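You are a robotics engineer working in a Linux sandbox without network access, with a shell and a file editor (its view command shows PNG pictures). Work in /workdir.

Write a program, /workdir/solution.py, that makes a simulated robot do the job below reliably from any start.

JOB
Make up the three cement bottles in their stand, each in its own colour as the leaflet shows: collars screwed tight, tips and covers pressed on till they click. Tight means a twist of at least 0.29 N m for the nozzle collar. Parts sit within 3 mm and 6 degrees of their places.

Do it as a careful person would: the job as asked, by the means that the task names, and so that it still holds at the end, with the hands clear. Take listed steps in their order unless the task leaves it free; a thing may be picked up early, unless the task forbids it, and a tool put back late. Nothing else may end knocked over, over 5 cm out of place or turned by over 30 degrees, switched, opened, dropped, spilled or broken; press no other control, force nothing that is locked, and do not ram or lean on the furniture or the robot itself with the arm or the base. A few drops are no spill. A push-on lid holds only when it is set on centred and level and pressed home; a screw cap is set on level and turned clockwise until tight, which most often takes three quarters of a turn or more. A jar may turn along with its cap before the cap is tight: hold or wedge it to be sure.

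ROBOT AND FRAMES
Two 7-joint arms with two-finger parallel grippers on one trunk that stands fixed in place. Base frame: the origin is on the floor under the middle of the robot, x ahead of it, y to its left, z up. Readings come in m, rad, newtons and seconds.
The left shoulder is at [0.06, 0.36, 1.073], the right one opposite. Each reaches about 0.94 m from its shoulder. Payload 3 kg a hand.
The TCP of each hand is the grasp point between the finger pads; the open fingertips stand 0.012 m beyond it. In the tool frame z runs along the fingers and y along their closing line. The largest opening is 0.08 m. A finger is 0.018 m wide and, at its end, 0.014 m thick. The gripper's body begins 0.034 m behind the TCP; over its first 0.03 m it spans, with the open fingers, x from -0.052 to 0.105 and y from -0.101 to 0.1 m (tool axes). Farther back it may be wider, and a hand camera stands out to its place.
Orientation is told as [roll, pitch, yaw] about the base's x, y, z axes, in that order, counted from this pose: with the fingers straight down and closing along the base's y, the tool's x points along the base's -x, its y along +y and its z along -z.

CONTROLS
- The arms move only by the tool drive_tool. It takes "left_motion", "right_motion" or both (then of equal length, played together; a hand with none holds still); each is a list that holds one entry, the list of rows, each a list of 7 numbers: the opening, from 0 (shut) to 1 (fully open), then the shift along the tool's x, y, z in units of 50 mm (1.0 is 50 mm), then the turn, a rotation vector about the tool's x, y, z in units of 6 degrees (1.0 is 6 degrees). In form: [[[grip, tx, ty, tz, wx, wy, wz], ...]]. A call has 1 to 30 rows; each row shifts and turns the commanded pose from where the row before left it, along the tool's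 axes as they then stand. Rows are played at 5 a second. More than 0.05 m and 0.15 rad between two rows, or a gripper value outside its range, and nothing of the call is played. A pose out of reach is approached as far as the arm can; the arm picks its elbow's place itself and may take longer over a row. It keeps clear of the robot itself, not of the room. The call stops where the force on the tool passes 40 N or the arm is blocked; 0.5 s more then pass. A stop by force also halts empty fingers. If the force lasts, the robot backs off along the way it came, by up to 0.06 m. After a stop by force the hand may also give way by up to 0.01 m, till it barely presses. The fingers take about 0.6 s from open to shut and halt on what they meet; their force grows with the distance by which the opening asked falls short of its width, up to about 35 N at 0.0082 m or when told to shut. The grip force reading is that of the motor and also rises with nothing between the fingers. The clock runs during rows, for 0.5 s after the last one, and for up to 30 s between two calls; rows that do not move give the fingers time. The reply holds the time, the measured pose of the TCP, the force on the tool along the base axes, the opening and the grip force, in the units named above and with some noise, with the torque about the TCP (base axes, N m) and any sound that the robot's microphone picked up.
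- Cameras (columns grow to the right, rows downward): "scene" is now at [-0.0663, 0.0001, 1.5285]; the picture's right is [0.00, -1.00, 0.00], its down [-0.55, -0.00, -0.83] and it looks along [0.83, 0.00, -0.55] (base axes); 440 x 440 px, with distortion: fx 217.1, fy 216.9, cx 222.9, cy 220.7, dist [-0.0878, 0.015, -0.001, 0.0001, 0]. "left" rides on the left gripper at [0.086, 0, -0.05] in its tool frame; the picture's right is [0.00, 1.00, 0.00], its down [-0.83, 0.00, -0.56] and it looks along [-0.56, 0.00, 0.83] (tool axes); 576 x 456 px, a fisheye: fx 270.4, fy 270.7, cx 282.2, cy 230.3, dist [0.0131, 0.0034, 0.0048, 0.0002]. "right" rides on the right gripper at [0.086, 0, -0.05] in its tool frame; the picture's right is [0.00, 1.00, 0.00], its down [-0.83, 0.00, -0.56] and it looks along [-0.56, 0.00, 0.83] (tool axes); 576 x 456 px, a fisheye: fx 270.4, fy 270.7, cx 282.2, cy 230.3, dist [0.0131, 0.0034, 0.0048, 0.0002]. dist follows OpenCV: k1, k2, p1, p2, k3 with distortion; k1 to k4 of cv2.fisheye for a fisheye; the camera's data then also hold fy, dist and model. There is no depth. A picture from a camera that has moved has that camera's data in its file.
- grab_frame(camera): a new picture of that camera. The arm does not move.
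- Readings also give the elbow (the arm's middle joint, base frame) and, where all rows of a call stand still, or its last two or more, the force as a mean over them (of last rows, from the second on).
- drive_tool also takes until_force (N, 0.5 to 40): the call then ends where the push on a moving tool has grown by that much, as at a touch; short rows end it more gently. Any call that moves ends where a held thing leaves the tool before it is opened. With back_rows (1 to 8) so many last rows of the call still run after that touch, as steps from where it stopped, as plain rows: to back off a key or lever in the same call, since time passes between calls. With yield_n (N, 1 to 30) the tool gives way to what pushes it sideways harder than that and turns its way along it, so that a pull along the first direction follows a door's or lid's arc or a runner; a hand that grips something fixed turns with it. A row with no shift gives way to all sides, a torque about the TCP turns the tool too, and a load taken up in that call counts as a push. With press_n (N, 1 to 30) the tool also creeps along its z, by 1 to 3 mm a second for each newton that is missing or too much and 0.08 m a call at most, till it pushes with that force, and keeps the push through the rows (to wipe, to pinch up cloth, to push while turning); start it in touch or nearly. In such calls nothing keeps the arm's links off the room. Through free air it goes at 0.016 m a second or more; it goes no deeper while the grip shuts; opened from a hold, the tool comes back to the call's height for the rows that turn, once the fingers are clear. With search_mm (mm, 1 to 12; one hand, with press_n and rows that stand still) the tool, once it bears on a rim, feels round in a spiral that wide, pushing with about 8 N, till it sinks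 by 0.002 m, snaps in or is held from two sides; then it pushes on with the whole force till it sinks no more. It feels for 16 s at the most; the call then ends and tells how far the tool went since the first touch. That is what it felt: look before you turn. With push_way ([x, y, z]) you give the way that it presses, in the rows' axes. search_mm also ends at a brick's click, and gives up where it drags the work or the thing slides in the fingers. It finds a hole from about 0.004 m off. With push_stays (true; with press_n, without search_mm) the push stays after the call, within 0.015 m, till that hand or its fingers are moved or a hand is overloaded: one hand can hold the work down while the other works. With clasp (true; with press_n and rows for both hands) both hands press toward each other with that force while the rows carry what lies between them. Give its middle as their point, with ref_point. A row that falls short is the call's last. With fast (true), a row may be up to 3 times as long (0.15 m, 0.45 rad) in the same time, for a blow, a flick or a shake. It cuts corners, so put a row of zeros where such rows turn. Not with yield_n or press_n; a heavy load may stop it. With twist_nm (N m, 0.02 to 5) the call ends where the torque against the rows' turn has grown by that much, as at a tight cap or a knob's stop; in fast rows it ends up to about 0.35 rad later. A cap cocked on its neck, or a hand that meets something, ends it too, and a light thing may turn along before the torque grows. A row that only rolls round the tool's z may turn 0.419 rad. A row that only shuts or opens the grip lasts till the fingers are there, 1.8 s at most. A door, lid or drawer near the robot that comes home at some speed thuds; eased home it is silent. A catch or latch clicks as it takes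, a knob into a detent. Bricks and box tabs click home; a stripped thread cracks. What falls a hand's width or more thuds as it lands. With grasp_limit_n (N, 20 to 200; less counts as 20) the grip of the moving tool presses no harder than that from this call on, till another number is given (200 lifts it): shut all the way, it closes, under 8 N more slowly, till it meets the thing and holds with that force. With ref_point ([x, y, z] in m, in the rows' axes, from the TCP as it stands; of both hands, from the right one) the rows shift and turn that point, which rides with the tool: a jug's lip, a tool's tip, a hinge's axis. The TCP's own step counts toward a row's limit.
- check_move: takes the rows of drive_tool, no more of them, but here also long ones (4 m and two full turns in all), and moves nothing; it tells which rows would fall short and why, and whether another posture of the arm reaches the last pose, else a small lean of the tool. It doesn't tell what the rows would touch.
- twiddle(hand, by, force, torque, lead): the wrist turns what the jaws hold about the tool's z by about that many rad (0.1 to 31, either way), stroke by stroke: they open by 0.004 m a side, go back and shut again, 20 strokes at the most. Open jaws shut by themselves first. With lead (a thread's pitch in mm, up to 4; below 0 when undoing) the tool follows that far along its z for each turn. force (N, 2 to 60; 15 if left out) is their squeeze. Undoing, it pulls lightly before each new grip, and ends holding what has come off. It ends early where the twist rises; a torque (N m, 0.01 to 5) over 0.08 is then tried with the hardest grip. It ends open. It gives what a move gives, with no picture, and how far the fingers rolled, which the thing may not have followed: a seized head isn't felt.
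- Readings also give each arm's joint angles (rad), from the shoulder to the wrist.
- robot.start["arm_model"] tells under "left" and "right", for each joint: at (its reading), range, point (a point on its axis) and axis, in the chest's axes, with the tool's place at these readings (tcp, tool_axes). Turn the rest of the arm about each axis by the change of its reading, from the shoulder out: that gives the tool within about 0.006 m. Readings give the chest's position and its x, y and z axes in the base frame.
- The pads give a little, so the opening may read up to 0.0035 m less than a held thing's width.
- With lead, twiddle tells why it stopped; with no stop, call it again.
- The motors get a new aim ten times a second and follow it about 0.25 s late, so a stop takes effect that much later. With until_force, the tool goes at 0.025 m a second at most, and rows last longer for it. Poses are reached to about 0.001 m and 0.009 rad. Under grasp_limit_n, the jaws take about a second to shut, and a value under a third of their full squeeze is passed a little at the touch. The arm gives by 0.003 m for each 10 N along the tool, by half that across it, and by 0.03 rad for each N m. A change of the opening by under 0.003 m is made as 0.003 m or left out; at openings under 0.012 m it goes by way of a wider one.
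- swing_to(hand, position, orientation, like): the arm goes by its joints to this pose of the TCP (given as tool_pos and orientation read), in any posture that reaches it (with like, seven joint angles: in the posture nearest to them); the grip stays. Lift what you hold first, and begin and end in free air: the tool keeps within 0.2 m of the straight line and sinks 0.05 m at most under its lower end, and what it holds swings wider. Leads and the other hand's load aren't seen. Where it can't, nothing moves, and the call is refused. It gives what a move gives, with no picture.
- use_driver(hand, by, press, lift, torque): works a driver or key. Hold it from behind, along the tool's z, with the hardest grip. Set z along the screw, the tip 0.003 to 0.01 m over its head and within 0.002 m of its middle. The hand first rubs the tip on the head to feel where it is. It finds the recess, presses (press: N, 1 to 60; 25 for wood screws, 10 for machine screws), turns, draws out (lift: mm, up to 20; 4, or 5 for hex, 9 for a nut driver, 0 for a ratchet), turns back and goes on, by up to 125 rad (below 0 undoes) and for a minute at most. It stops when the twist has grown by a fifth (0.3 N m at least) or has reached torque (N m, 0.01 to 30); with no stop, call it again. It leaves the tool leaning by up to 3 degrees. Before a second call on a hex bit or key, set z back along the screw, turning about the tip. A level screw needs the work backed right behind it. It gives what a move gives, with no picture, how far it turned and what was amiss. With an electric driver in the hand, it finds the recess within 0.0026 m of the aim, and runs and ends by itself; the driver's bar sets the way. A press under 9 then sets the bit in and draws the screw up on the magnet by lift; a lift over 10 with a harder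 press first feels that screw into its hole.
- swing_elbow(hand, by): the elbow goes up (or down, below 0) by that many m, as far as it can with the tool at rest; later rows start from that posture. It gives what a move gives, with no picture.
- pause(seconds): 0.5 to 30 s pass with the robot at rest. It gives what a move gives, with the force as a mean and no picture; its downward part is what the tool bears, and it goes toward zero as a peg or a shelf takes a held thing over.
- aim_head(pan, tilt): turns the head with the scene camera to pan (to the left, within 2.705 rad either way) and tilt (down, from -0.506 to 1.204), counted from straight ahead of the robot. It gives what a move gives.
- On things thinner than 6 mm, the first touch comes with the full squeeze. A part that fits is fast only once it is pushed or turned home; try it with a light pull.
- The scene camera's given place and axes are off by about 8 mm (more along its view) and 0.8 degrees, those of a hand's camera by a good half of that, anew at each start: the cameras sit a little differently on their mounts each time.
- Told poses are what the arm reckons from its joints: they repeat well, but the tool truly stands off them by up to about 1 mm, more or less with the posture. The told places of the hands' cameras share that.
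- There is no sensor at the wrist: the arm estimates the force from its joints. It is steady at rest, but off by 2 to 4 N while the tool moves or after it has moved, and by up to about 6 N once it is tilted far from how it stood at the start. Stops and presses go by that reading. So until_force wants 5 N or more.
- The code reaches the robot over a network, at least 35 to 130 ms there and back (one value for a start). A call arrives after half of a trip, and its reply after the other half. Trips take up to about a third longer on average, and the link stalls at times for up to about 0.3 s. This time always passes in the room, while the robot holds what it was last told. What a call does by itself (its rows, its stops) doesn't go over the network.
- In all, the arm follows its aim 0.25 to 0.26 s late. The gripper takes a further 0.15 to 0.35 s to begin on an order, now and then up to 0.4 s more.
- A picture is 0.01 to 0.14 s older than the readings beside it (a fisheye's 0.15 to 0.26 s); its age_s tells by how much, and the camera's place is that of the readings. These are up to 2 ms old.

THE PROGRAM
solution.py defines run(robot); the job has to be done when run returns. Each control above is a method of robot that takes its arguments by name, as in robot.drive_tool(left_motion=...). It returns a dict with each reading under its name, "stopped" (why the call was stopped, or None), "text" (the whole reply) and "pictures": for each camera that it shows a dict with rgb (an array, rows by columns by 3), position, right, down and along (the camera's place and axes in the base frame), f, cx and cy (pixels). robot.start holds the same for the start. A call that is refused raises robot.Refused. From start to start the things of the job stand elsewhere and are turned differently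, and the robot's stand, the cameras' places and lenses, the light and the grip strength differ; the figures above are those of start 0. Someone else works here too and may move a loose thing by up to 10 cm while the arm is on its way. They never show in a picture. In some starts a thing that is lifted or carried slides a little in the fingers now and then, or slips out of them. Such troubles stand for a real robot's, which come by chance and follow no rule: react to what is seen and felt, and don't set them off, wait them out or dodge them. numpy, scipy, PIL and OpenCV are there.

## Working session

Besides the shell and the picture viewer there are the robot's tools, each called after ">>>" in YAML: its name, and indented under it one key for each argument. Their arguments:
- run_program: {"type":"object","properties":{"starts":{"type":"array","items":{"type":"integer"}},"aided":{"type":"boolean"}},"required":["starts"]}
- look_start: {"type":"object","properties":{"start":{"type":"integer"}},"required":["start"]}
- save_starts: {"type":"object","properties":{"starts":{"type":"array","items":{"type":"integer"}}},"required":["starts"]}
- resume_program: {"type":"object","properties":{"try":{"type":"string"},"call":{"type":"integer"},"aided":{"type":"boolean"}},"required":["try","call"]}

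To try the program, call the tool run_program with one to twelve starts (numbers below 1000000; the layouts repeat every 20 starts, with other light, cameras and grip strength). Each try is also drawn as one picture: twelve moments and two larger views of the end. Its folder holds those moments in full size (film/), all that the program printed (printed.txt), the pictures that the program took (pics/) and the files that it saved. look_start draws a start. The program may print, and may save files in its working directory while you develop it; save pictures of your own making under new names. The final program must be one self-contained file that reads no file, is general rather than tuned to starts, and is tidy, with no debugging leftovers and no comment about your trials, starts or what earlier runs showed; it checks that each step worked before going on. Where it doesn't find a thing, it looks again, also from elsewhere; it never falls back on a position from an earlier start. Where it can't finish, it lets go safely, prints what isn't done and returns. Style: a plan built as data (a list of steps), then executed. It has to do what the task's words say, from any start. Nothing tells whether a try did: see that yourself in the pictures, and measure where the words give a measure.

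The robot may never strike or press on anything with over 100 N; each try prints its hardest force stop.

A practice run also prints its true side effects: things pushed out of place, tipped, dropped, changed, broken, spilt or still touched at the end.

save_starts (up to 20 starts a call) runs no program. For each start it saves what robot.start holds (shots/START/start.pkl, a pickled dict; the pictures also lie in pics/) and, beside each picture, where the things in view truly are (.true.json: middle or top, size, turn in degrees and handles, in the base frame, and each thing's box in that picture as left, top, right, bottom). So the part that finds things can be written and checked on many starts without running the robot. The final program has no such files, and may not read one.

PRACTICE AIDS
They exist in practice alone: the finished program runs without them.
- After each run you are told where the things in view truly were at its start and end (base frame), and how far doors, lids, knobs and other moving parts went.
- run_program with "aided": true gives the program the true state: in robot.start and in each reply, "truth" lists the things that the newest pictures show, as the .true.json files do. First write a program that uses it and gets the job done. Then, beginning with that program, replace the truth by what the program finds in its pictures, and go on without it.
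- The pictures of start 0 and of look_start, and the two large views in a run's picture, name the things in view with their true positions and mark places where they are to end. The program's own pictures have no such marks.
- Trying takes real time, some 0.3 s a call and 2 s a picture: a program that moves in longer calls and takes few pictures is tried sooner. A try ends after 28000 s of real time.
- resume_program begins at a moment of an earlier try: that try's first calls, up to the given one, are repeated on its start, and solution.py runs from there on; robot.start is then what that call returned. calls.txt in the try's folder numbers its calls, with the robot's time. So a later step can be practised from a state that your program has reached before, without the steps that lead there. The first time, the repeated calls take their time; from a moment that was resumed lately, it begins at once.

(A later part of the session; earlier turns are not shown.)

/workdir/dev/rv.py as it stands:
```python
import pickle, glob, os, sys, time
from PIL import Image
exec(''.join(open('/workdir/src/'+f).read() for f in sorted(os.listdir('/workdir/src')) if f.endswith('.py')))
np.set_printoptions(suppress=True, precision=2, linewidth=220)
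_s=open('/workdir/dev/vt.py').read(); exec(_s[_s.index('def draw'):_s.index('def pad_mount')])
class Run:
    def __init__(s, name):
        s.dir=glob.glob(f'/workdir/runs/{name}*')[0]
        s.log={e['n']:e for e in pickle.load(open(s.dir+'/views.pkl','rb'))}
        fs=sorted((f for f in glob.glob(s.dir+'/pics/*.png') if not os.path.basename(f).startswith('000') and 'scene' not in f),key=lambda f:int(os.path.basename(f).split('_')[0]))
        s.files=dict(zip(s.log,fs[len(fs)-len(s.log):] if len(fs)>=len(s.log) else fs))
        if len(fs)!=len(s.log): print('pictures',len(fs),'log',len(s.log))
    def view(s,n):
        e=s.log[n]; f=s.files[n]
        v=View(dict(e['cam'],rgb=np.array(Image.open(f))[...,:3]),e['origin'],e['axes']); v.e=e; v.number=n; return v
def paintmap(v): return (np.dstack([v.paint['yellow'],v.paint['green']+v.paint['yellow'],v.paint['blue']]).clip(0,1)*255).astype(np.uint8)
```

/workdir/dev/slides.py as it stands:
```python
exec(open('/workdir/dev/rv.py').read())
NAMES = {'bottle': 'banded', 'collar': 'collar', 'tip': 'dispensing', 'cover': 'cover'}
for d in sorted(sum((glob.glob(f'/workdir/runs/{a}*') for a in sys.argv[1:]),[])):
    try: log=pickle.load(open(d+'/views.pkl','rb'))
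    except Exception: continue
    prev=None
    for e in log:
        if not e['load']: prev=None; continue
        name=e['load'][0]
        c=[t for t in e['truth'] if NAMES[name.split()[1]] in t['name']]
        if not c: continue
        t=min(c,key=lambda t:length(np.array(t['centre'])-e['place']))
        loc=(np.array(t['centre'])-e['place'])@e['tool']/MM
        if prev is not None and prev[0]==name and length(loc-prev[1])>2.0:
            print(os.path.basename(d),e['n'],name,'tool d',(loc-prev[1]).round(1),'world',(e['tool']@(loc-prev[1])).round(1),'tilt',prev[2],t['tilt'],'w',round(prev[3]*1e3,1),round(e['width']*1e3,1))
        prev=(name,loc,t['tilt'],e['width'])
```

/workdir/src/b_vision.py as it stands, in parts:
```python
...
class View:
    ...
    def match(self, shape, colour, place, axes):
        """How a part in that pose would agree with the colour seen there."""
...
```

```bash
cd /workdir; grep -n "== \|load \|push" runs/030_start17/printed.txt | sed -n '/press the blue tip/,$p' | cut -c1-230 | head -120
```

```text
190:== #844 t=1007 real 1873 cpu 56: press the blue tip on
194:   #872 load False d [ 0.1 -0.  -0.9] rot [ 0.3 -0.1 -0.1] m 0.38 sh 0.57 w 11.1 | prior err [ 0.3  0.9 -0.8] tilt 0.5/0 yaw -90.0 | fit err [ 0.3  0.4 -0.1] tilt 0.6/0 yaw -90.0
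196:   #879 load False d [ 0.3  0.1 -1. ] rot [ 0.  -0.1 -0. ] m 0.53 sh 0.76 w 11.1 | prior err [-0.3  0.3 -1.3] tilt 0.2/1 yaw -150.0 | fit err [-1.   0.  -0.5] tilt 0.1/1 yaw -150.0
197:   #888 load False d [ 0.3  0.1 -1. ] rot [-0. -0.  0.] m 0.54 sh 0.76 w 11.1 | prior err [-0.   0.4 -0.9] tilt 0.2/1 yaw -150.0 | fit err [-0.7  0.2 -0.1] tilt 0.2/1 yaw -150.0
198:      push 7 at [-0.9 -0.4 -1.3] F [-2.1  1.3  7.6] [('blue-', [0.756, 0.129, 0.772], 0), ('nozzl', [0.756, 0.129, 0.815], 0), ('dispe', [0.755, 0.129, 0.847], 0)]
199:      push 10 at [-0.6 -0.4 -1.3] F [-2.6  0.8 10.2] [('blue-', [0.756, 0.129, 0.772], 0), ('nozzl', [0.757, 0.129, 0.815], 0), ('dispe', [0.755, 0.129, 0.846], 0)]
200:      push 12 at [-0.6 -0.1 -1.4] F [-1.2  0.7 15.1] [('blue-', [0.757, 0.129, 0.772], 0), ('nozzl', [0.757, 0.129, 0.815], 0), ('dispe', [0.755, 0.129, 0.846], 0)]
201:      push 14 at [-0.4  0.4 -1.6] F [-1.7  0.4 17.2] [('blue-', [0.757, 0.129, 0.772], 0), ('nozzl', [0.757, 0.129, 0.815], 0), ('dispe', [0.755, 0.129, 0.846], 0)]
202:      push 17 at [-0.3  0.  -1.8] F [-2.3  1.  21.3] [('blue-', [0.757, 0.129, 0.772], 0), ('nozzl', [0.757, 0.129, 0.815], 0), ('dispe', [0.755, 0.129, 0.846], 2)]
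203:      push 20 at [-0.1 -0.5 -5.2] F [-3.  -1.6 19.5] [('blue-', [0.757, 0.13, 0.772], 0), ('nozzl', [0.757, 0.131, 0.815], 1), ('dispe', [0.753, 0.125, 0.842], 26)]
204:      push 22 at [-0.3 -0.4 -5.4] F [-2.8 -1.9 22. ] [('blue-', [0.757, 0.13, 0.772], 0), ('nozzl', [0.757, 0.131, 0.815], 0), ('dispe', [0.753, 0.125, 0.842], 26)]
205:      push 24 at [ 0.1 -0.4 -5.4] F [-3.4 -2.3 26.1] [('blue-', [0.757, 0.13, 0.772], 0), ('nozzl', [0.757, 0.131, 0.815], 1), ('dispe', [0.753, 0.125, 0.842], 26)]
206:      push 27 at [ 0.  -0.4 -5.4] F [-2.6 -1.9 29.1] [('blue-', [0.757, 0.13, 0.772], 0), ('nozzl', [0.757, 0.131, 0.815], 0), ('dispe', [0.753, 0.125, 0.842], 26)]
207:      push 7 at [ 0.4 -0.4 -3.2] F [-1.5 -0.7  5.9] [('blue-', [0.757, 0.13, 0.772], 1), ('nozzl', [0.756, 0.131, 0.815], 1), ('dispe', [0.752, 0.126, 0.843], 23)]
208:      push 10 at [ 0.6 -0.2 -3.5] F [-1.5 -1.1  9.7] [('blue-', [0.757, 0.13, 0.772], 1), ('nozzl', [0.757, 0.131, 0.815], 1), ('dispe', [0.752, 0.127, 0.843], 23)]
209:      push 12 at [ 0.3 -0.4 -3.7] F [-2.  -1.7 10.5] [('blue-', [0.757, 0.13, 0.772], 1), ('nozzl', [0.756, 0.131, 0.815], 1), ('dispe', [0.752, 0.126, 0.843], 23)]
210:      push 14 at [ 0.4  0.2 -4.1] F [-2.3 -0.9 13.4] [('blue-', [0.757, 0.131, 0.772], 1), ('nozzl', [0.757, 0.131, 0.815], 1), ('dispe', [0.752, 0.127, 0.842], 23)]
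211:      push 17 at [ 0.6  0.  -4.3] F [-2.6 -0.8 15.5] [('blue-', [0.757, 0.131, 0.772], 0), ('nozzl', [0.757, 0.131, 0.815], 0), ('dispe', [0.752, 0.127, 0.842], 23)]
212:      push 20 at [ 0.5  0.1 -4.4] F [-3.  -1.4 19.3] [('blue-', [0.757, 0.131, 0.772], 0), ('nozzl', [0.757, 0.131, 0.815], 1), ('dispe', [0.752, 0.127, 0.842], 24)]
213:      push 22 at [ 0.5  0.2 -4.5] F [-3.2 -2.  21.8] [('blue-', [0.757, 0.131, 0.772], 1), ('nozzl', [0.757, 0.131, 0.815], 1), ('dispe', [0.752, 0.127, 0.842], 24)]
214:      push 24 at [ 0.8  0.  -4.6] F [-4.  -1.5 24.4] [('blue-', [0.757, 0.131, 0.772], 0), ('nozzl', [0.757, 0.131, 0.815], 0), ('dispe', [0.752, 0.127, 0.842], 24)]
215:      push 27 at [ 0.9  0.  -4.9] F [-1.7 -1.  29.2] [('blue-', [0.757, 0.131, 0.772], 0), ('nozzl', [0.757, 0.131, 0.815], 0), ('dispe', [0.752, 0.127, 0.842], 24)]
216:      push 7 at [-1.2  0.7 -3.1] F [-1.2  0.   7. ] [('blue-', [0.758, 0.131, 0.772], 1), ('nozzl', [0.759, 0.131, 0.815], 1), ('dispe', [0.754, 0.127, 0.843], 23)]
217:      push 10 at [-1.3  0.2 -3.3] F [-2.2  0.2  8.6] [('blue-', [0.758, 0.131, 0.772], 1), ('nozzl', [0.758, 0.131, 0.815], 1), ('dispe', [0.754, 0.127, 0.843], 23)]
218:      push 12 at [-1.2  0.5 -3.4] F [-1.5  0.5 11. ] [('blue-', [0.758, 0.131, 0.772], 1), ('nozzl', [0.759, 0.131, 0.815], 1), ('dispe', [0.754, 0.127, 0.843], 23)]
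219:      push 14 at [-1.3  0.2 -3.8] F [-1.6  0.8 14. ] [('blue-', [0.758, 0.131, 0.772], 1), ('nozzl', [0.758, 0.131, 0.815], 1), ('dispe', [0.754, 0.127, 0.843], 23)]
220:      push 17 at [-0.9  0.6 -4.1] F [-2.9 -0.3 17.8] [('blue-', [0.758, 0.131, 0.772], 1), ('nozzl', [0.759, 0.132, 0.815], 2), ('dispe', [0.754, 0.127, 0.842], 23)]
221:      push 20 at [-1.3  0.2 -4.2] F [-3.2 -0.7 20.9] [('blue-', [0.758, 0.131, 0.772], 1), ('nozzl', [0.759, 0.131, 0.815], 1), ('dispe', [0.754, 0.127, 0.842], 23)]
222:      push 22 at [-1.3  0.4 -4.3] F [-4.1 -1.2 23.5] [('blue-', [0.758, 0.131, 0.772], 1), ('nozzl', [0.759, 0.131, 0.815], 1), ('dispe', [0.754, 0.127, 0.842], 24)]
223:      push 24 at [-1.2  0.3 -4.6] F [-5.  -1.8 27.9] [('blue-', [0.758, 0.131, 0.772], 1), ('nozzl', [0.759, 0.131, 0.815], 1), ('dispe', [0.754, 0.127, 0.842], 24)]
224:      push 27 at [-0.9  0.6 -4.6] F [-5.7 -2.6 30.4] [('blue-', [0.758, 0.131, 0.772], 1), ('nozzl', [0.759, 0.132, 0.815], 1), ('dispe', [0.754, 0.128, 0.842], 24)]
225:      push 7 at [ 0.  -0.6 -3.4] F [-2.1 -0.5  5.2] [('blue-', [0.758, 0.131, 0.772], 1), ('nozzl', [0.757, 0.132, 0.815], 1), ('dispe', [0.753, 0.128, 0.843], 23)]
226:      push 10 at [ 0.  -0.6 -3.6] F [-1.6 -1.1  8.4] [('blue-', [0.758, 0.131, 0.772], 1), ('nozzl', [0.757, 0.132, 0.815], 1), ('dispe', [0.753, 0.128, 0.843], 23)]
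227:      push 12 at [ 0.4 -0.4 -3.7] F [-1.8 -1.5 11.2] [('blue-', [0.758, 0.131, 0.772], 1), ('nozzl', [0.758, 0.132, 0.815], 1), ('dispe', [0.753, 0.128, 0.843], 23)]
228:      push 14 at [ 0.3 -0.7 -3.9] F [-2.3 -1.8 13.3] [('blue-', [0.758, 0.131, 0.772], 1), ('nozzl', [0.758, 0.132, 0.815], 1), ('dispe', [0.753, 0.128, 0.843], 23)]
229:      push 17 at [ 0.4 -0.9 -4.2] F [-2.6 -1.2 16.4] [('blue-', [0.758, 0.131, 0.772], 1), ('nozzl', [0.758, 0.132, 0.815], 1), ('dispe', [0.753, 0.128, 0.842], 23)]
230:      push 20 at [ 0.3 -0.8 -4.3] F [-2.3 -0.9 20.2] [('blue-', [0.758, 0.131, 0.772], 1), ('nozzl', [0.758, 0.132, 0.815], 1), ('dispe', [0.753, 0.128, 0.842], 23)]
231:      push 22 at [ 0.5 -0.7 -4.3] F [-3.9 -1.3 22.6] [('blue-', [0.758, 0.131, 0.772], 1), ('nozzl', [0.758, 0.132, 0.815], 1), ('dispe', [0.753, 0.128, 0.842], 23)]
232:      push 24 at [ 0.7 -0.6 -4.4] F [-4.7 -2.  26.7] [('blue-', [0.758, 0.131, 0.772], 1), ('nozzl', [0.758, 0.132, 0.815], 1), ('dispe', [0.753, 0.128, 0.842], 24)]
233:      push 27 at [ 0.3 -0.  -4.6] F [-3.5 -1.9 29. ] [('blue-', [0.758, 0.131, 0.772], 1), ('nozzl', [0.758, 0.132, 0.815], 1), ('dispe', [0.753, 0.128, 0.842], 24)]
234:      push 7 at [-0.5  0.3 -3.5] F [-2.   2.3  7.3] [('blue-', [0.758, 0.13, 0.772], 1), ('nozzl', [0.758, 0.13, 0.815], 1), ('dispe', [0.754, 0.125, 0.843], 22)]
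235:      push 10 at [-0.8  0.1 -3.8] F [-1.2  2.4  9.5] [('blue-', [0.758, 0.13, 0.772], 1), ('nozzl', [0.758, 0.13, 0.815], 1), ('dispe', [0.753, 0.125, 0.843], 22)]
236:      push 12 at [-0.6  0.7 -3.9] F [-1.8  1.4 12.3] [('blue-', [0.758, 0.13, 0.772], 0), ('nozzl', [0.758, 0.13, 0.815], 1), ('dispe', [0.754, 0.126, 0.843], 23)]
237:      push 14 at [-0.6  0.7 -3.8] F [-3.3  0.7 15. ] [('blue-', [0.758, 0.13, 0.772], 0), ('nozzl', [0.758, 0.13, 0.815], 1), ('dispe', [0.754, 0.126, 0.842], 23)]
238:      push 17 at [-0.8  0.2 -4. ] F [-2.2  1.7 17. ] [('blue-', [0.758, 0.13, 0.772], 0), ('nozzl', [0.758, 0.13, 0.815], 1), ('dispe', [0.754, 0.125, 0.842], 23)]
239:      push 20 at [-0.5  0.6 -4.1] F [-2.4  1.1 20.6] [('blue-', [0.758, 0.13, 0.772], 0), ('nozzl', [0.758, 0.13, 0.815], 1), ('dispe', [0.754, 0.126, 0.842], 23)]
240:      push 22 at [-0.4  0.9 -4.2] F [-2.9  0.5 23.2] [('blue-', [0.758, 0.13, 0.772], 0), ('nozzl', [0.758, 0.13, 0.815], 1), ('dispe', [0.754, 0.126, 0.842], 23)]
241:      push 24 at [-0.5  0.8 -4.3] F [-3.3  1.5 26. ] [('blue-', [0.758, 0.13, 0.772], 0), ('nozzl', [0.758, 0.13, 0.815], 0), ('dispe', [0.754, 0.126, 0.842], 23)]
242:      push 27 at [-0.2  1.1 -4.7] F [-3.9  1.5 29.3] [('blue-', [0.758, 0.131, 0.772], 0), ('nozzl', [0.758, 0.131, 0.815], 1), ('dispe', [0.754, 0.126, 0.842], 23)]
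243:      push 7 at [ 0.1  0.2 -3.3] F [-2.8 -1.   6.5] [('blue-', [0.758, 0.131, 0.772], 2), ('nozzl', [0.759, 0.132, 0.816], 2), ('dispe', [0.754, 0.129, 0.843], 22)]
244:      push 10 at [ 0.   0.1 -3.4] F [-2.6 -1.7  8.9] [('blue-', [0.758, 0.131, 0.772], 1), ('nozzl', [0.759, 0.132, 0.815], 2), ('dispe', [0.754, 0.128, 0.843], 22)]
245:      push 12 at [ 0.2 -0.4 -3.5] F [-3.7  0.9 11.7] [('blue-', [0.758, 0.131, 0.772], 1), ('nozzl', [0.759, 0.132, 0.815], 1), ('dispe', [0.755, 0.128, 0.843], 23)]
246:      push 14 at [ 0.  -0.  -3.6] F [-3.3 -1.2 15. ] [('blue-', [0.758, 0.131, 0.772], 1), ('nozzl', [0.759, 0.132, 0.815], 1), ('dispe', [0.754, 0.128, 0.843], 23)]
247:      push 17 at [-0.3 -0.1 -3.9] F [-3.8 -2.2 18.3] [('blue-', [0.758, 0.131, 0.772], 1), ('nozzl', [0.759, 0.132, 0.815], 1), ('dispe', [0.754, 0.128, 0.842], 23)]
248:      push 20 at [-0.2 -0.4 -4. ] F [-4.5 -2.3 20.9] [('blue-', [0.758, 0.131, 0.772], 1), ('nozzl', [0.759, 0.132, 0.815], 1), ('dispe', [0.754, 0.128, 0.842], 23)]
249:      push 22 at [ 0.1 -0.3 -4. ] F [-5.7 -2.6 24.7] [('blue-', [0.758, 0.131, 0.772], 1), ('nozzl', [0.759, 0.132, 0.815], 1), ('dispe', [0.755, 0.128, 0.842], 23)]
250:      push 24 at [-0.2 -0.5 -4.7] F [-5.1 -3.4 26.6] [('blue-', [0.758, 0.131, 0.772], 1), ('nozzl', [0.759, 0.132, 0.815], 1), ('dispe', [0.754, 0.128, 0.842], 23)]
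251:      push 27 at [ 0.  -0.4 -4.8] F [-5.9 -4.2 30.6] [('blue-', [0.758, 0.131, 0.772], 1), ('nozzl', [0.759, 0.132, 0.815], 1), ('dispe', [0.755, 0.128, 0.842], 23)]
252:      push 7 at [-0.1 -0.3 -3.3] F [-0.4  1.   5.3] [('blue-', [0.758, 0.13, 0.772], 1), ('nozzl', [0.757, 0.129, 0.815], 1), ('dispe', [0.753, 0.125, 0.843], 22)]
253:      push 10 at [-0.1  0.1 -3.6] F [-1.  -0.1  8.7] [('blue-', [0.758, 0.13, 0.772], 1), ('nozzl', [0.757, 0.13, 0.815], 1), ('dispe', [0.752, 0.126, 0.843], 22)]
254:      push 12 at [ 0.   0.6 -3.8] F [-1.8  0.7 11.7] [('blue-', [0.758, 0.13, 0.772], 1), ('nozzl', [0.757, 0.13, 0.815], 1), ('dispe', [0.753, 0.126, 0.843], 22)]
255:      push 14 at [-0.1  1.  -4.1] F [-1.1  0.1 13.5] [('blue-', [0.757, 0.13, 0.772], 0), ('nozzl', [0.757, 0.13, 0.815], 1), ('dispe', [0.752, 0.126, 0.842], 22)]
256:      push 17 at [ 0.2  0.9 -4.3] F [ 0.   0.3 16.3] [('blue-', [0.758, 0.13, 0.772], 0), ('nozzl', [0.757, 0.13, 0.815], 0), ('dispe', [0.753, 0.126, 0.842], 22)]
257:      push 20 at [-0.1  0.6 -4.3] F [ 0.6  0.8 19.1] [('blue-', [0.758, 0.13, 0.772], 0), ('nozzl', [0.757, 0.13, 0.815], 0), ('dispe', [0.753, 0.126, 0.842], 23)]
258:      push 22 at [ 0.   0.8 -4.4] F [ 0.4  1.8 21.4] [('blue-', [0.758, 0.13, 0.772], 0), ('nozzl', [0.758, 0.13, 0.815], 0), ('dispe', [0.753, 0.126, 0.842], 23)]
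259:      push 24 at [ 0.2  1.  -4.5] F [ 0.1  1.3 24. ] [('blue-', [0.758, 0.13, 0.772], 0), ('nozzl', [0.758, 0.131, 0.815], 0), ('dispe', [0.753, 0.126, 0.842], 23)]
260:      push 27 at [ 0.   0.8 -4.6] F [ 0.5  1.8 28.1] [('blue-', [0.758, 0.13, 0.772], 0), ('nozzl', [0.758, 0.13, 0.815], 0), ('dispe', [0.753, 0.126, 0.842], 23)]
262:== #988 t=1175 real 2280 cpu 60: back off
263:== #989 t=1177 real 2286 cpu 60: press the blue tip on
266:== #996 t=1182 real 2307 cpu 61: back off
267:== #997 t=1184 real 2313 cpu 61: press the blue tip on
270:== #1004 t=1190 real 2330 cpu 61: back off
271:== #1005 t=1192 real 2335 cpu 61: press the blue tip on
274:== #1012 t=1197 real 2353 cpu 62: back off
275:== #1013 t=1199 real 2358 cpu 62: press the blue tip on
278:== #1020 t=1205 real 2376 cpu 63: back off
279:== #1021 t=1208 real 2380 cpu 63: press the blue tip on
282:== #1028 t=1213 real 2395 cpu 64: back off
283:== #1029 t=1215 real 2400 cpu 64: clear the hands
286:== #1031 t=1218 real 2409 cpu 64: back off
287:== #1032 t=1220 real 2413 cpu 64: press the green tip on
291:   #1055 load False d [-0.6  0.1 -0.1] rot [-0.2 -0.1  0.1] m 0.51 sh 0.68 w 11.1 | prior err [ 0.7  0.8 -1.1] tilt 0.3/0 yaw -94.0 | fit err [ 1.   1.2 -0.8] tilt 0.4/0 yaw -94.0
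293:   #1062 load False d [ 0.5  0.1 -1. ] rot [ 0.2 -0.2 -0.1] m 0.66 sh 0.80 w 11.1 | prior err [ 1.1  0.3 -0.7] tilt 0.4/0 yaw -109.0 | fit err [ 0.2 -0.1  0. ] tilt 0.5/0 yaw -109.0
294:   #1071 load True d [ 0.6  0.1 -1.1] rot [ 0.2 -0.1 -0.1] m 0.59 sh 0.79 w 11.1 | prior err [ 0.6  0.6 -0.9] tilt 0.2/1 yaw -109.0 | fit err [-0.4  0.2 -0.2] tilt 0.3/1 yaw -109.0
295:   #1080 load False d [ 0.1  0.  -0. ] rot [-0. -0.  0.] m 0.61 sh 0.79 w 11.1 | prior err [ 0.  -0.2 -0.6] tilt 0.3/1 yaw -109.0 | fit err [-0.1 -0.3 -0.5] tilt 0.3/1 yaw -109.0
296:      push 7 at [ 0.  -0.1 -1.5] F [-3.6 -0.1 11.6] [('green', [0.757, 0.055, 0.772], 0), ('nozzl', [0.757, 0.055, 0.815], 0), ('dispe', [0.757, 0.055, 0.845], 0)]
297:      push 10 at [ 0.3 -0.2 -2.7] F [-2.   0.4 11.2] [('green', [0.757, 0.055, 0.772], 0), ('nozzl', [0.757, 0.055, 0.815], 0), ('dispe', [0.757, 0.055, 0.844], 0)]
298:      push 12 at [ 0.1 -0.  -3.4] F [-2.3 -0.6 14.5] [('green', [0.757, 0.055, 0.772], 0), ('nozzl', [0.757, 0.055, 0.815], 0), ('dispe', [0.757, 0.055, 0.843], 0)]
300:      push 14 at [-0.1 -0.1 -6.4] F [-0.1  0.1 15.1] [('green', [0.757, 0.055, 0.772], 0), ('nozzl', [0.757, 0.055, 0.815], 0), ('dispe', [0.757, 0.055, 0.84], 0)]
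301:      push 16 at [ 0.  -0.1 -6.5] F [-0.4  0.2 16.9] [('green', [0.757, 0.055, 0.772], 0), ('nozzl', [0.757, 0.055, 0.815], 0), ('dispe', [0.757, 0.055, 0.84], 0)]
303:== #1097 t=1288 real 2546 cpu 69: press the yellow tip on
307:   #1123 load False d [-0.7 -0.2 -0.3] rot [ 0.8  0.2 -0.3] m 0.57 sh 0.74 w 10.9 | prior err [-0.3  0.6 -0.6] tilt 2.6/0 yaw -90.0 | fit err [-0.1  1.2 -0. ] tilt 2.4/0 yaw -90.0
309:   #1130 load False d [ 0.1 -0.  -1. ] rot [ 0.4  0.2 -0.1] m 0.65 sh 0.84 w 10.9 | prior err [-0.2  0.5 -1.3] tilt 0.4/3 yaw -105.0 | fit err [-0.5  0.2 -0.4] tilt 0.6/3 yaw -105.0
310:   #1136 load False d [ 0.7 -0.   0. ] rot [ 0.5  0.  -0.2] m 0.47 sh 0.81 w 10.9 | prior err [-0.5  0.2 -0.5] tilt 0.4/3 yaw -105.0 | fit err [-1.  -0.4 -0.8] tilt 0.4/3 yaw -105.0
311:      push 7 at [ 0.6 -0.2 -2.1] F [0.1 0.7 8.3] [('yello', [0.757, -0.02, 0.772], 0), ('nozzl', [0.757, -0.02, 0.815], 0), ('dispe', [0.758, -0.019, 0.845], 2)]
312:      push 10 at [ 0.2 -0.  -3.3] F [-0.6  1.  10.1] [('yello', [0.757, -0.02, 0.772], 0), ('nozzl', [0.757, -0.02, 0.815], 0), ('dispe', [0.757, -0.019, 0.844], 2)]
313:      push 12 at [ 0.3 -0.1 -4.1] F [-1.   0.2 13.4] [('yello', [0.757, -0.02, 0.772], 0), ('nozzl', [0.757, -0.02, 0.815], 0), ('dispe', [0.758, -0.019, 0.843], 2)]
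315:      push 14 at [ 0.1 -0.2 -6.9] F [-2.8  0.4 13.5] [('yello', [0.757, -0.02, 0.772], 0), ('nozzl', [0.757, -0.02, 0.815], 0), ('dispe', [0.757, -0.019, 0.84], 2)]
316:      push 16 at [ 0.3 -0.3 -7. ] F [-2.6  0.1 16. ] [('yello', [0.757, -0.02, 0.772], 0), ('nozzl', [0.758, -0.02, 0.815], 0), ('dispe', [0.758, -0.019, 0.84], 2)]
318:== #1151 t=1348 real 2661 cpu 74: press the green cover on
322:   #1177 load False d [-0.3 -0.   0.2] rot [ 0.1 -0.  -0.1] m 0.42 sh 0.81 w 12.0 | prior err [ 0.8  0.6 -0.6] tilt 0.7/0 yaw -89.0 | fit err [ 0.9  0.9 -0.6] tilt 0.8/0 yaw -89.0
324:   #1184 load False d [ 0.2  0.1 -0.1] rot [-0.   0.1  0. ] m 0.65 sh 0.88 w 12.0 | prior err [-0.1  1.1 -0.7] tilt 0.1/1 yaw -134.0 | fit err [-0.3  1.1 -0.6] tilt 0.0/1 yaw -134.0
325:   #1193 load False d [-0.   0.1 -0. ] rot [-0.1  0.3  0. ] m 0.71 sh 0.90 w 12.0 | prior err [ 0.   0.1 -0.6] tilt 0.1/1 yaw -134.0 | fit err [ 0.1  0.2 -0.6] tilt 0.2/1 yaw -134.0
326:      push 7 at [ 0.2 -0.7 -3.7] F [-2.6  0.8  4.4] [('green', [0.757, 0.055, 0.772], 0), ('nozzl', [0.757, 0.055, 0.815], 0), ('dispe', [0.757, 0.055, 0.84], 1), ('tip c', [0.757, 0.054, 0.85], 1)]
327:      push 10 at [-0.3 -0.4 -3.8] F [-2.  -0.7  7.4] [('green', [0.756, 0.055, 0.772], 0), ('nozzl', [0.756, 0.055, 0.815], 0), ('dispe', [0.756, 0.055, 0.84], 0), ('tip c', [0.756, 0.055, 0.85], 1)]
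328:      push 12 at [ 0.2 -0.3 -4.1] F [-2.1 -0.6 11.9] [('green', [0.757, 0.055, 0.772], 0), ('nozzl', [0.757, 0.055, 0.815], 0), ('dispe', [0.757, 0.055, 0.84], 1), ('tip c', [0.757, 0.055, 0.85], 1)]
329:      push 14 at [-0.1 -0.3 -4.2] F [-1.6 -0.1 14.8] [('green', [0.757, 0.055, 0.772], 0), ('nozzl', [0.757, 0.055, 0.815], 0), ('dispe', [0.757, 0.055, 0.84], 0), ('tip c', [0.756, 0.055, 0.85], 1)]
331:      push 17 at [-0.2 -0.3 -5.3] F [-2.3 -0.1 16.6] [('green', [0.756, 0.055, 0.772], 0), ('nozzl', [0.756, 0.055, 0.815], 0), ('dispe', [0.756, 0.055, 0.84], 0), ('tip c', [0.756, 0.055, 0.848], 0)]
332:      push 19 at [ 0.2  0.2 -5.4] F [-2.4 -0.2 19.1] [('green', [0.757, 0.055, 0.772], 0), ('nozzl', [0.757, 0.055, 0.815], 0), ('dispe', [0.757, 0.055, 0.84], 1), ('tip c', [0.757, 0.056, 0.848], 0)]
334:== #1210 t=1413 real 2792 cpu 79: press the yellow cover on
338:   #1234 load False d [-0.1  0.  -0.1] rot [ 0.3 -0.  -0.1] m 0.57 sh 0.84 w 12.0 | prior err [ 0.7  0.1 -0.3] tilt 1.4/0 yaw -90.0 | fit err [ 0.7  0.2 -0.1] tilt 1.4/0 yaw -90.0
340:   #1241 load False d [ 0.   0.1 -0.4] rot [ 0.2 -0.3 -0.1] m 0.65 sh 0.87 w 11.8 | prior err [-0.1  0.2 -0.1] tilt 0.2/2 yaw -86.0 | fit err [-0.4  0.2  0.3] tilt 0.5/2 yaw -86.0
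341:   #1250 load False d [ 0.4 -0.  -0.6] rot [ 0.4 -0.3 -0.2] m 0.65 sh 0.86 w 11.8 | prior err [-0.1  0.8 -1. ] tilt 0.2/2 yaw -85.0 | fit err [-0.7  0.6 -0.6] tilt 0.6/2 yaw -85.0
342:      push 7 at [-0.3 -0.1 -4.2] F [-1.4 -0.6  6. ] [('yello', [0.757, -0.02, 0.772], 0), ('nozzl', [0.757, -0.02, 0.815], 0), ('dispe', [0.757, -0.02, 0.84], 0), ('tip c', [0.757, -0.02, 0.85], 2)]
343:      push 10 at [-0.3  0.2 -4.4] F [-1.8 -1.6 10.9] [('yello', [0.757, -0.02, 0.772], 0), ('nozzl', [0.757, -0.02, 0.815], 0), ('dispe', [0.757, -0.02, 0.84], 1), ('tip c', [0.757, -0.02, 0.85], 2)]
344:      push 12 at [-0.2  0.4 -4.6] F [-1.1 -1.1 13.7] [('yello', [0.757, -0.02, 0.772], 0), ('nozzl', [0.757, -0.02, 0.815], 0), ('dispe', [0.757, -0.019, 0.84], 1), ('tip c', [0.757, -0.019, 0.85], 2)]
345:      push 14 at [ 0.4 -0.  -5. ] F [-1.4  0.3 15.4] [('yello', [0.757, -0.02, 0.772], 0), ('nozzl', [0.757, -0.02, 0.815], 0), ('dispe', [0.757, -0.02, 0.84], 0), ('tip c', [0.757, -0.02, 0.85], 2)]
347:      push 17 at [-0.2 -0.  -5.9] F [-1.3 -1.7 17.3] [('yello', [0.757, -0.02, 0.772], 0), ('nozzl', [0.757, -0.019, 0.815], 0), ('dispe', [0.757, -0.019, 0.84], 1), ('tip c', [0.757, -0.019, 0.848], 2)]
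348:      push 19 at [-0.  -0.3 -6.1] F [-2.1 -1.8 19.2] [('yello', [0.757, -0.02, 0.772], 0), ('nozzl', [0.758, -0.02, 0.815], 0), ('dispe', [0.757, -0.02, 0.84], 1), ('tip c', [0.757, -0.02, 0.848], 2)]
350:== #1267 t=1476 real 2920 cpu 84: clear the hands
```

```bash
cd /workdir; cat > dev/pushes.py <<'E'
import glob,re,sys
for d in sorted(sum((glob.glob(f'/workdir/runs/{a}*') for a in sys.argv[1:]),[])):
    step=None; seq=[]
    def flush():
        global seq
        if seq: print(d.split('/')[-1][4:], step[10:], ' '.join(seq))
        seq=[]
    last=0
    for l in open(d+'/printed.txt'):
        if l.startswith('=='): flush(); step=l.split(': ',1)[1].strip(); last=0
        m=re.match(r'\s+push (\d+) at \[(.*?)\] F \[(.*?)\]',l)
        if 'heard' in l and seq: seq.append('CLICK')
        if m:
            dep=int(m[1])
            if dep<last: flush()
            last=dep
            seq.append(f"{dep}:{float(m[2].split()[2]):.1f}/{float(m[3].split()[2]):.0f}")
    flush()
E
python3 dev/pushes.py 030_ | grep tip | cut -c1-170 | grep -v "start1[1678] .*27:" | head -50; python3 dev/pushes.py 030_ | grep cover | cut -c1-170 | head -40
```

```text
start10 blue tip on 7:-1.2/10 10:-2.4/12 12:-3.0/14 CLICK 14:-6.1/14 16:-6.2/16
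start10 green tip on 7:-1.9/11 10:-2.3/14 CLICK 12:-5.8/14 14:-5.9/16
start10 yellow tip on 7:-2.2/9 10:-3.0/12 12:-3.7/14 CLICK 14:-6.7/15 16:-6.8/17
start11 blue tip on 7:-2.0/8 10:-3.0/10 12:-3.7/12 14:-4.3/14 CLICK 17:-7.3/14 19:-7.4/15
start11 green tip on 7:-0.7/10 7:-0.8/8 7:-1.7/8 10:-2.9/10 12:-3.8/13 CLICK 14:-7.1/13 16:-7.3/15
start11 yellow tip on 7:-1.1/8 7:-0.2/10 7:-0.3/9 7:-0.7/8 10:-0.8/11
start12 blue tip on 7:-1.9/6 10:-3.2/8 12:-3.7/10 CLICK 14:-6.8/8 16:-6.9/11
start12 green tip on 7:-1.1/8 7:-1.2/6 10:-2.4/8 12:-3.1/10 CLICK 14:-6.1/10 16:-6.2/11
start12 yellow tip on 7:-1.6/7 10:-3.0/8 12:-3.7/9 CLICK 14:-6.9/10 16:-7.1/12
start13 blue tip on 7:-1.1/9 7:-0.8/10 7:-2.2/8 10:-3.6/10 12:-4.0/12 CLICK 14:-7.3/11 16:-7.4/13
start13 green tip on 7:-2.1/11 10:-2.9/13 CLICK 12:-6.0/12 14:-6.1/14
start13 yellow tip on 7:-1.8/9 10:-3.1/10 12:-3.7/13 CLICK 14:-6.8/13 16:-6.9/15
start14 blue tip on 7:-1.5/7 10:-2.8/9 12:-3.7/11 CLICK 14:-6.6/10 16:-6.8/13
start14 green tip on 7:-1.8/6 10:-3.1/8 12:-3.6/11 CLICK 14:-7.0/11 16:-7.1/13
start14 yellow tip on 7:-1.7/7 10:-3.2/9 12:-3.7/11 CLICK 14:-6.8/11 16:-6.9/13
start15 blue tip on 7:-1.4/8 10:-2.3/9 12:-3.3/11 CLICK 14:-6.3/11 16:-6.4/12
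start15 green tip on 7:-1.9/8 10:-3.0/9 12:-3.7/11 14:-4.4/14 CLICK 17:-7.3/15 19:-7.4/17
start15 yellow tip on 7:-1.7/10 10:-2.6/11 12:-3.8/14 CLICK 14:-6.5/14 16:-6.6/17
start16 blue tip on 7:-1.7/9 10:-2.4/11 12:-3.4/14 CLICK 14:-6.1/12 16:-6.2/15
start16 green tip on 7:-1.7/9 10:-3.0/12 12:-3.8/14 CLICK 14:-6.7/13 16:-6.9/16
start16 yellow tip on 7:3.3/21 7:2.9/24 7:3.4/28 7:2.4/27
start17 green tip on 7:-1.5/12 10:-2.7/11 12:-3.4/14 CLICK 14:-6.4/15 16:-6.5/17
start17 yellow tip on 7:-2.1/8 10:-3.3/10 12:-4.1/13 CLICK 14:-6.9/14 16:-7.0/16
start18 blue tip on 7:-1.9/7 10:-2.6/13 12:-2.9/15 CLICK 14:-5.9/14 16:-6.0/16
start18 green tip on 7:-2.0/9 10:-2.9/10 12:-3.9/12 CLICK 14:-6.9/11 16:-7.0/13
start18 yellow tip on 7:-0.3/10 7:2.0/11 7:-0.7/8 10:-1.1/12
start19 blue tip on 7:0.0/10 7:0.2/9 7:0.2/7 7:0.2/9 7:0.1/8 7:0.0/6 7:0.1/9
start19 blue tip on 7:0.8/10 7:-1.1/9 7:-0.8/8 7:-1.1/9 7:-0.8/5 10:-1.3/8 12:-2.2/10 CLICK 14:-5.2/11 16:-5.3/12
start19 green tip on 7:-2.5/3 10:-2.9/6 12:-4.2/9 CLICK 14:-7.7/9 16:-7.8/10
start19 yellow tip on 7:-2.0/5 10:-3.2/8 12:-4.2/11 CLICK 14:-7.0/9 16:-7.1/11
start8 blue tip on 7:-1.4/8 10:-2.6/8 12:-3.1/10 14:-3.9/12 CLICK 17:-6.6/12 19:-6.7/15
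start8 green tip on 7:-1.8/6 10:-2.9/8 12:-3.7/10 CLICK 14:-6.6/11 16:-6.7/14
start8 yellow tip on 7:-2.3/7 10:-2.9/9 12:-3.7/12 CLICK 14:-6.7/10 16:-6.8/14
start9 blue tip on 7:-1.2/11 7:-0.8/7 10:-2.2/9 12:-2.7/12 CLICK 14:-5.9/11 16:-6.0/13
start9 green tip on 7:-1.9/9 10:-2.8/10 12:-3.4/12 CLICK 14:-6.9/11 16:-6.9/14
start10 blue cover on 7:-4.0/6 10:-4.1/8 12:-4.3/11 14:-4.7/14 CLICK 17:-5.6/16 19:-5.7/18
start10 green cover on 7:-4.2/7 10:-4.2/11 12:-4.4/14 14:-4.6/16 CLICK 17:-5.7/19 19:-5.8/20
start10 yellow cover on 7:-4.2/3 10:-4.5/7 12:-4.7/10 14:-5.0/13 CLICK 17:-5.9/16 19:-5.9/18
start11 green cover on 7:-3.5/5 10:-3.6/7 12:-3.9/12 CLICK 14:-5.1/13 16:-5.3/16
start12 blue cover on 7:-4.3/3 10:-4.5/5 12:-4.7/8 14:-4.9/11 CLICK 17:-5.9/13 19:-5.9/15
start12 green cover on 7:-3.9/5 10:-4.0/8 12:-4.1/10 14:-4.3/13 CLICK 17:-5.5/16 19:-5.6/18
start12 yellow cover on 7:-4.1/6 10:-4.3/9 12:-4.4/12 CLICK 14:-5.4/13 16:-5.6/15
start13 blue cover on 7:-3.9/4 10:-4.1/7 12:-4.4/10 14:-4.5/12 CLICK 17:-5.6/14 19:-5.7/16
start13 green cover on 7:-3.7/4 10:-4.1/7 12:-4.3/10 14:-4.5/12 CLICK 17:-5.6/14 19:-5.8/17
start13 yellow cover on 7:-5.8/2 10:-5.9/6 12:-6.3/8 14:-6.6/13 17:-6.7/15 20:-6.9/18 22:-7.1/22 24:-7.3/25 27:-7.3/28
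start13 yellow cover on 7:-5.5/3 10:-5.7/6 12:-6.1/10 14:-6.2/13 17:-6.2/15 20:-6.5/20 22:-6.5/22 24:-6.6/25 27:-6.8/30
start13 yellow cover on 7:-5.7/3 10:-6.0/6 12:-6.4/8 14:-6.7/12 17:-6.8/15 20:-7.1/17 22:-7.3/22 24:-7.3/24 27:-7.3/28
start13 yellow cover on 7:-6.5/1 10:-6.8/4 12:-7.0/6 14:-7.3/10 17:-7.6/13 20:-7.8/16 22:-8.0/21 24:-8.1/24 27:-8.1/27
start13 yellow cover on 7:-6.5/2 10:-6.8/5 12:-7.1/7 14:-7.4/10 17:-7.5/12 20:-7.7/17 22:-7.7/20 24:-8.0/23 27:-8.2/27
start13 yellow cover on 7:-6.6/2 10:-6.9/5 12:-7.1/7 14:-7.3/11 17:-7.5/14 20:-7.6/16 22:-7.8/19 24:-8.3/24 27:-8.5/28
start13 yellow cover on 7:-6.9/0 10:-7.1/3 12:-7.4/8 14:-7.9/10 17:-8.1/13 20:-8.2/16 22:-8.4/19 24:-8.5/22 27:-8.6/27 30:-9.0/30
start13 yellow cover on 7:-7.0/1 10:-7.5/4 12:-7.7/6 14:-8.0/11 17:-8.2/14 20:-8.3/16 22:-8.5/20 24:-8.7/23 27:-8.9/26
start13 yellow cover on 7:-6.5/2 10:-7.4/5 12:-7.6/7 14:-7.9/10 17:-8.0/14 20:-8.1/17 22:-8.3/20 24:-8.4/24 27:-8.6/27 30:-8.8/29
start13 yellow cover on 7:-6.9/2 10:-7.1/5 12:-7.7/8 14:-7.9/10 17:-8.1/14 20:-8.2/17 22:-8.3/20 24:-8.4/23 27:-8.4/26 30:-8.7/31
start13 yellow cover on 7:-6.9/2 10:-7.1/5 12:-7.4/8 14:-7.7/11 17:-7.9/14 20:-8.1/17 22:-8.2/21 24:-8.5/24 27:-8.7/26
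start13 yellow cover on 7:-6.5/-0 10:-7.6/3 12:-7.8/6 14:-8.1/8 17:-8.3/11 20:-8.5/16 22:-8.6/19 24:-8.9/23 27:-9.2/26 30:-10.2/26
start13 yellow cover on 7:-6.6/2 10:-7.0/5 12:-7.4/8 14:-7.5/11 17:-7.6/14 20:-7.9/18 22:-8.0/21 24:-8.1/24 27:-9.2/26 30:-9.4/30
start13 yellow cover on 7:-6.5/3 10:-6.7/6 12:-7.2/9 14:-7.6/14 17:-7.7/16 20:-7.7/19 22:-7.8/22 24:-8.0/26 27:-8.4/29
start13 yellow cover on 7:-6.4/3 10:-6.8/6 12:-7.1/9 14:-7.5/11 17:-7.5/15 20:-7.6/19 22:-7.8/21 24:-8.0/26 27:-8.2/28
start13 yellow cover on 7:-6.5/4 10:-6.7/7 12:-7.1/9 14:-7.3/11 17:-7.5/14 20:-7.6/18 22:-7.7/20 24:-7.8/25 27:-7.9/28
start13 yellow cover on 7:-6.8/3 10:-6.9/6 12:-7.3/9 14:-7.6/11 17:-7.9/16 20:-8.0/19 22:-8.2/22 24:-8.3/26 27:-8.5/29
start13 yellow cover on 7:-6.5/4 10:-6.7/7 12:-7.0/9 14:-7.4/13 17:-7.5/16 20:-7.6/18 22:-7.6/23 24:-7.8/26 27:-7.9/28
start13 yellow cover on 7:-6.7/3 10:-6.8/5 12:-7.3/9 14:-7.5/12 17:-7.7/14 20:-7.8/18 22:-7.8/22 24:-8.0/25 27:-8.2/29
start13 yellow cover on 7:-6.5/3 10:-6.7/6 12:-7.0/9 14:-7.3/11 17:-7.5/15 20:-7.6/18 22:-7.8/20 24:-7.9/25 27:-8.1/27 30:-8.2/30
start13 yellow cover on 7:-6.4/6 10:-6.6/8 12:-6.9/10 14:-7.4/15 17:-7.6/17 20:-7.7/20 22:-7.9/24 24:-7.8/27 27:-7.9/30
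start13 yellow cover on 7:-6.3/3 10:-6.5/7 12:-6.8/9 14:-7.0/11 17:-7.3/16 20:-7.4/18 22:-7.5/21 24:-7.8/24 27:-7.8/28
start13 yellow cover on 7:-6.7/2 10:-6.9/6 12:-7.1/8 14:-7.6/11 17:-7.8/15 20:-8.0/18 22:-8.1/21 24:-8.2/25 27:-8.5/28
start13 yellow cover on 7:-6.9/2 10:-7.1/5 12:-7.4/8 14:-7.3/10 17:-7.5/14 20:-7.7/17 22:-7.8/20 24:-8.2/24 27:-8.4/27
start13 yellow cover on 7:-6.8/2 10:-6.9/5 12:-7.3/8 14:-7.5/11 17:-7.7/14 20:-7.9/16 22:-8.0/20 24:-8.0/23 27:-8.2/27
start13 yellow cover on 7:-6.8/3 10:-7.0/6 12:-7.1/10 14:-7.3/13 17:-7.6/15 20:-7.6/18 22:-7.8/22 24:-7.8/24 27:-8.0/29
start13 yellow cover on 7:-6.8/1 10:-7.1/5 12:-7.4/7 14:-7.6/10 17:-7.8/13 20:-8.1/17 22:-8.2/20 24:-8.4/23 27:-8.7/27 30:-10.0/29
start14 blue cover on 7:-3.6/4 10:-3.8/8 12:-3.9/10 CLICK 14:-5.0/13 16:-5.1/15
start14 green cover on 7:-3.7/3 10:-3.9/6 12:-4.1/10 14:-4.2/12 CLICK 17:-5.2/13 19:-5.3/16
start14 yellow cover on 7:-6.2/1 10:-6.4/4 12:-6.8/7 14:-7.1/9 17:-7.3/14 20:-7.4/17 22:-7.5/19 24:-7.6/24 27:-7.9/26
start14 yellow cover on 7:-6.3/1 10:-6.5/3 12:-6.8/7 14:-7.0/10 17:-7.2/13 20:-7.5/16 22:-7.6/19 24:-7.7/22 27:-8.1/26
```

```bash
cd /workdir; python3 dev/slides.py 030_ 029_ 028_ 027_ 026_ 2>&1 | cut -c1-170 | head -70; grep -h "^press\|^stand\|^set \|^screw\|^tighten" runs/030_*/printed.txt | sort | uniq -c | sort -rn | head -40
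```

```text
028_start5 74 blue bottle tool d [ 2.7 -0.2 -0.2] world [-2.7  0.5  0.2] tilt 0 10 w 41.3 41.3
029_start5 311 yellow tip tool d [0.7 0.3 2.1] world [ 0.1  0.3 -2.2] tilt 0 0 w 10.9 10.9
030_start10 966 green tip tool d [0.3 0.5 2. ] world [ 0.2  0.7 -2. ] tilt 0 1 w 10.9 10.9
030_start11 1181 yellow tip tool d [ 8.7 -0.2 -1. ] world [-7.2 -4.3 -2.4] tilt 2 58 w 10.7 10.7
030_start12 894 green tip tool d [ 0.6 -0.2  2.7] world [ 0.5  0.1 -2.7] tilt 0 0 w 11.0 10.9
030_start16 1072 yellow tip tool d [ 7.2 -0.8 -2.4] world [-6.1 -4.5 -0.4] tilt 3 48 w 10.8 10.8
030_start16 1116 yellow tip tool d [-362.5  215.3  105. ] world [113.6 416.8  46.4] tilt 48 0 w 10.8 32.9
030_start16 1119 yellow tip tool d [ 0.5 50.8 -0.4] world [-36.3  35.6   0.4] tilt 0 0 w 32.9 32.9
030_start16 1127 yellow tip tool d [  0.5 -24.6 -10. ] world [ 14.3 -20.5   8.9] tilt 0 0 w 32.9 32.9
030_start17 993 blue tip tool d [ 2.8 -0.9 -0.3] world [-1.9 -2.1 -0.8] tilt 1 21 w 11.1 10.9
030_start17 1037 blue tip tool d [ -2.6 -23.8  46.9] world [ 31.4  -2.5 -42.2] tilt 21 0 w 10.8 31.8
030_start17 1040 blue tip tool d [-0.1 49.8 -0.3] world [-35.2  35.2   0.2] tilt 0 0 w 31.8 31.8
030_start17 1045 blue tip tool d [  0.2 -25.1 -11.5] world [ 14.5 -21.1  10.4] tilt 0 0 w 31.8 31.8
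030_start18 1131 yellow tip tool d [10.4 -0.4 -0.4] world [-8.3 -5.1 -3.7] tilt 3 69 w 10.9 11.2
     12 press the yellow tip on: the yellow collar is not where it was
     12 press the yellow cover on: the yellow cover finds no way on to the yellow tip
      5 press the yellow tip on: no hand can get at the yellow tip
      5 press the blue tip on: the blue collar is not where it was
      5 press the blue cover on: no hand can get at the blue cover
      4 press the yellow tip on: the yellow tip finds no way on to the yellow collar
      2 tighten the blue collar: the left hand fell short of its aim
      2 screw the yellow collar down: the left hand fell short of its aim
      2 press the yellow tip on: the yellow tip keeps shifting in the fingers
      2 press the blue tip on: the blue tip keeps shifting in the fingers
      2 press the blue tip on: the blue tip finds no way on to the blue collar
      2 press the blue cover on: the blue cover is not between the fingers
      1 stand the blue bottle in its pocket: the blue bottle finds no way on to the blue pocket
      1 set the yellow collar on its bottle: the yellow collar sits 1.6 mm and 7 degrees off
      1 press the yellow tip on: the yellow tip is not between the fingers
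      1 press the blue tip on: the blue tip is not between the fingers
```

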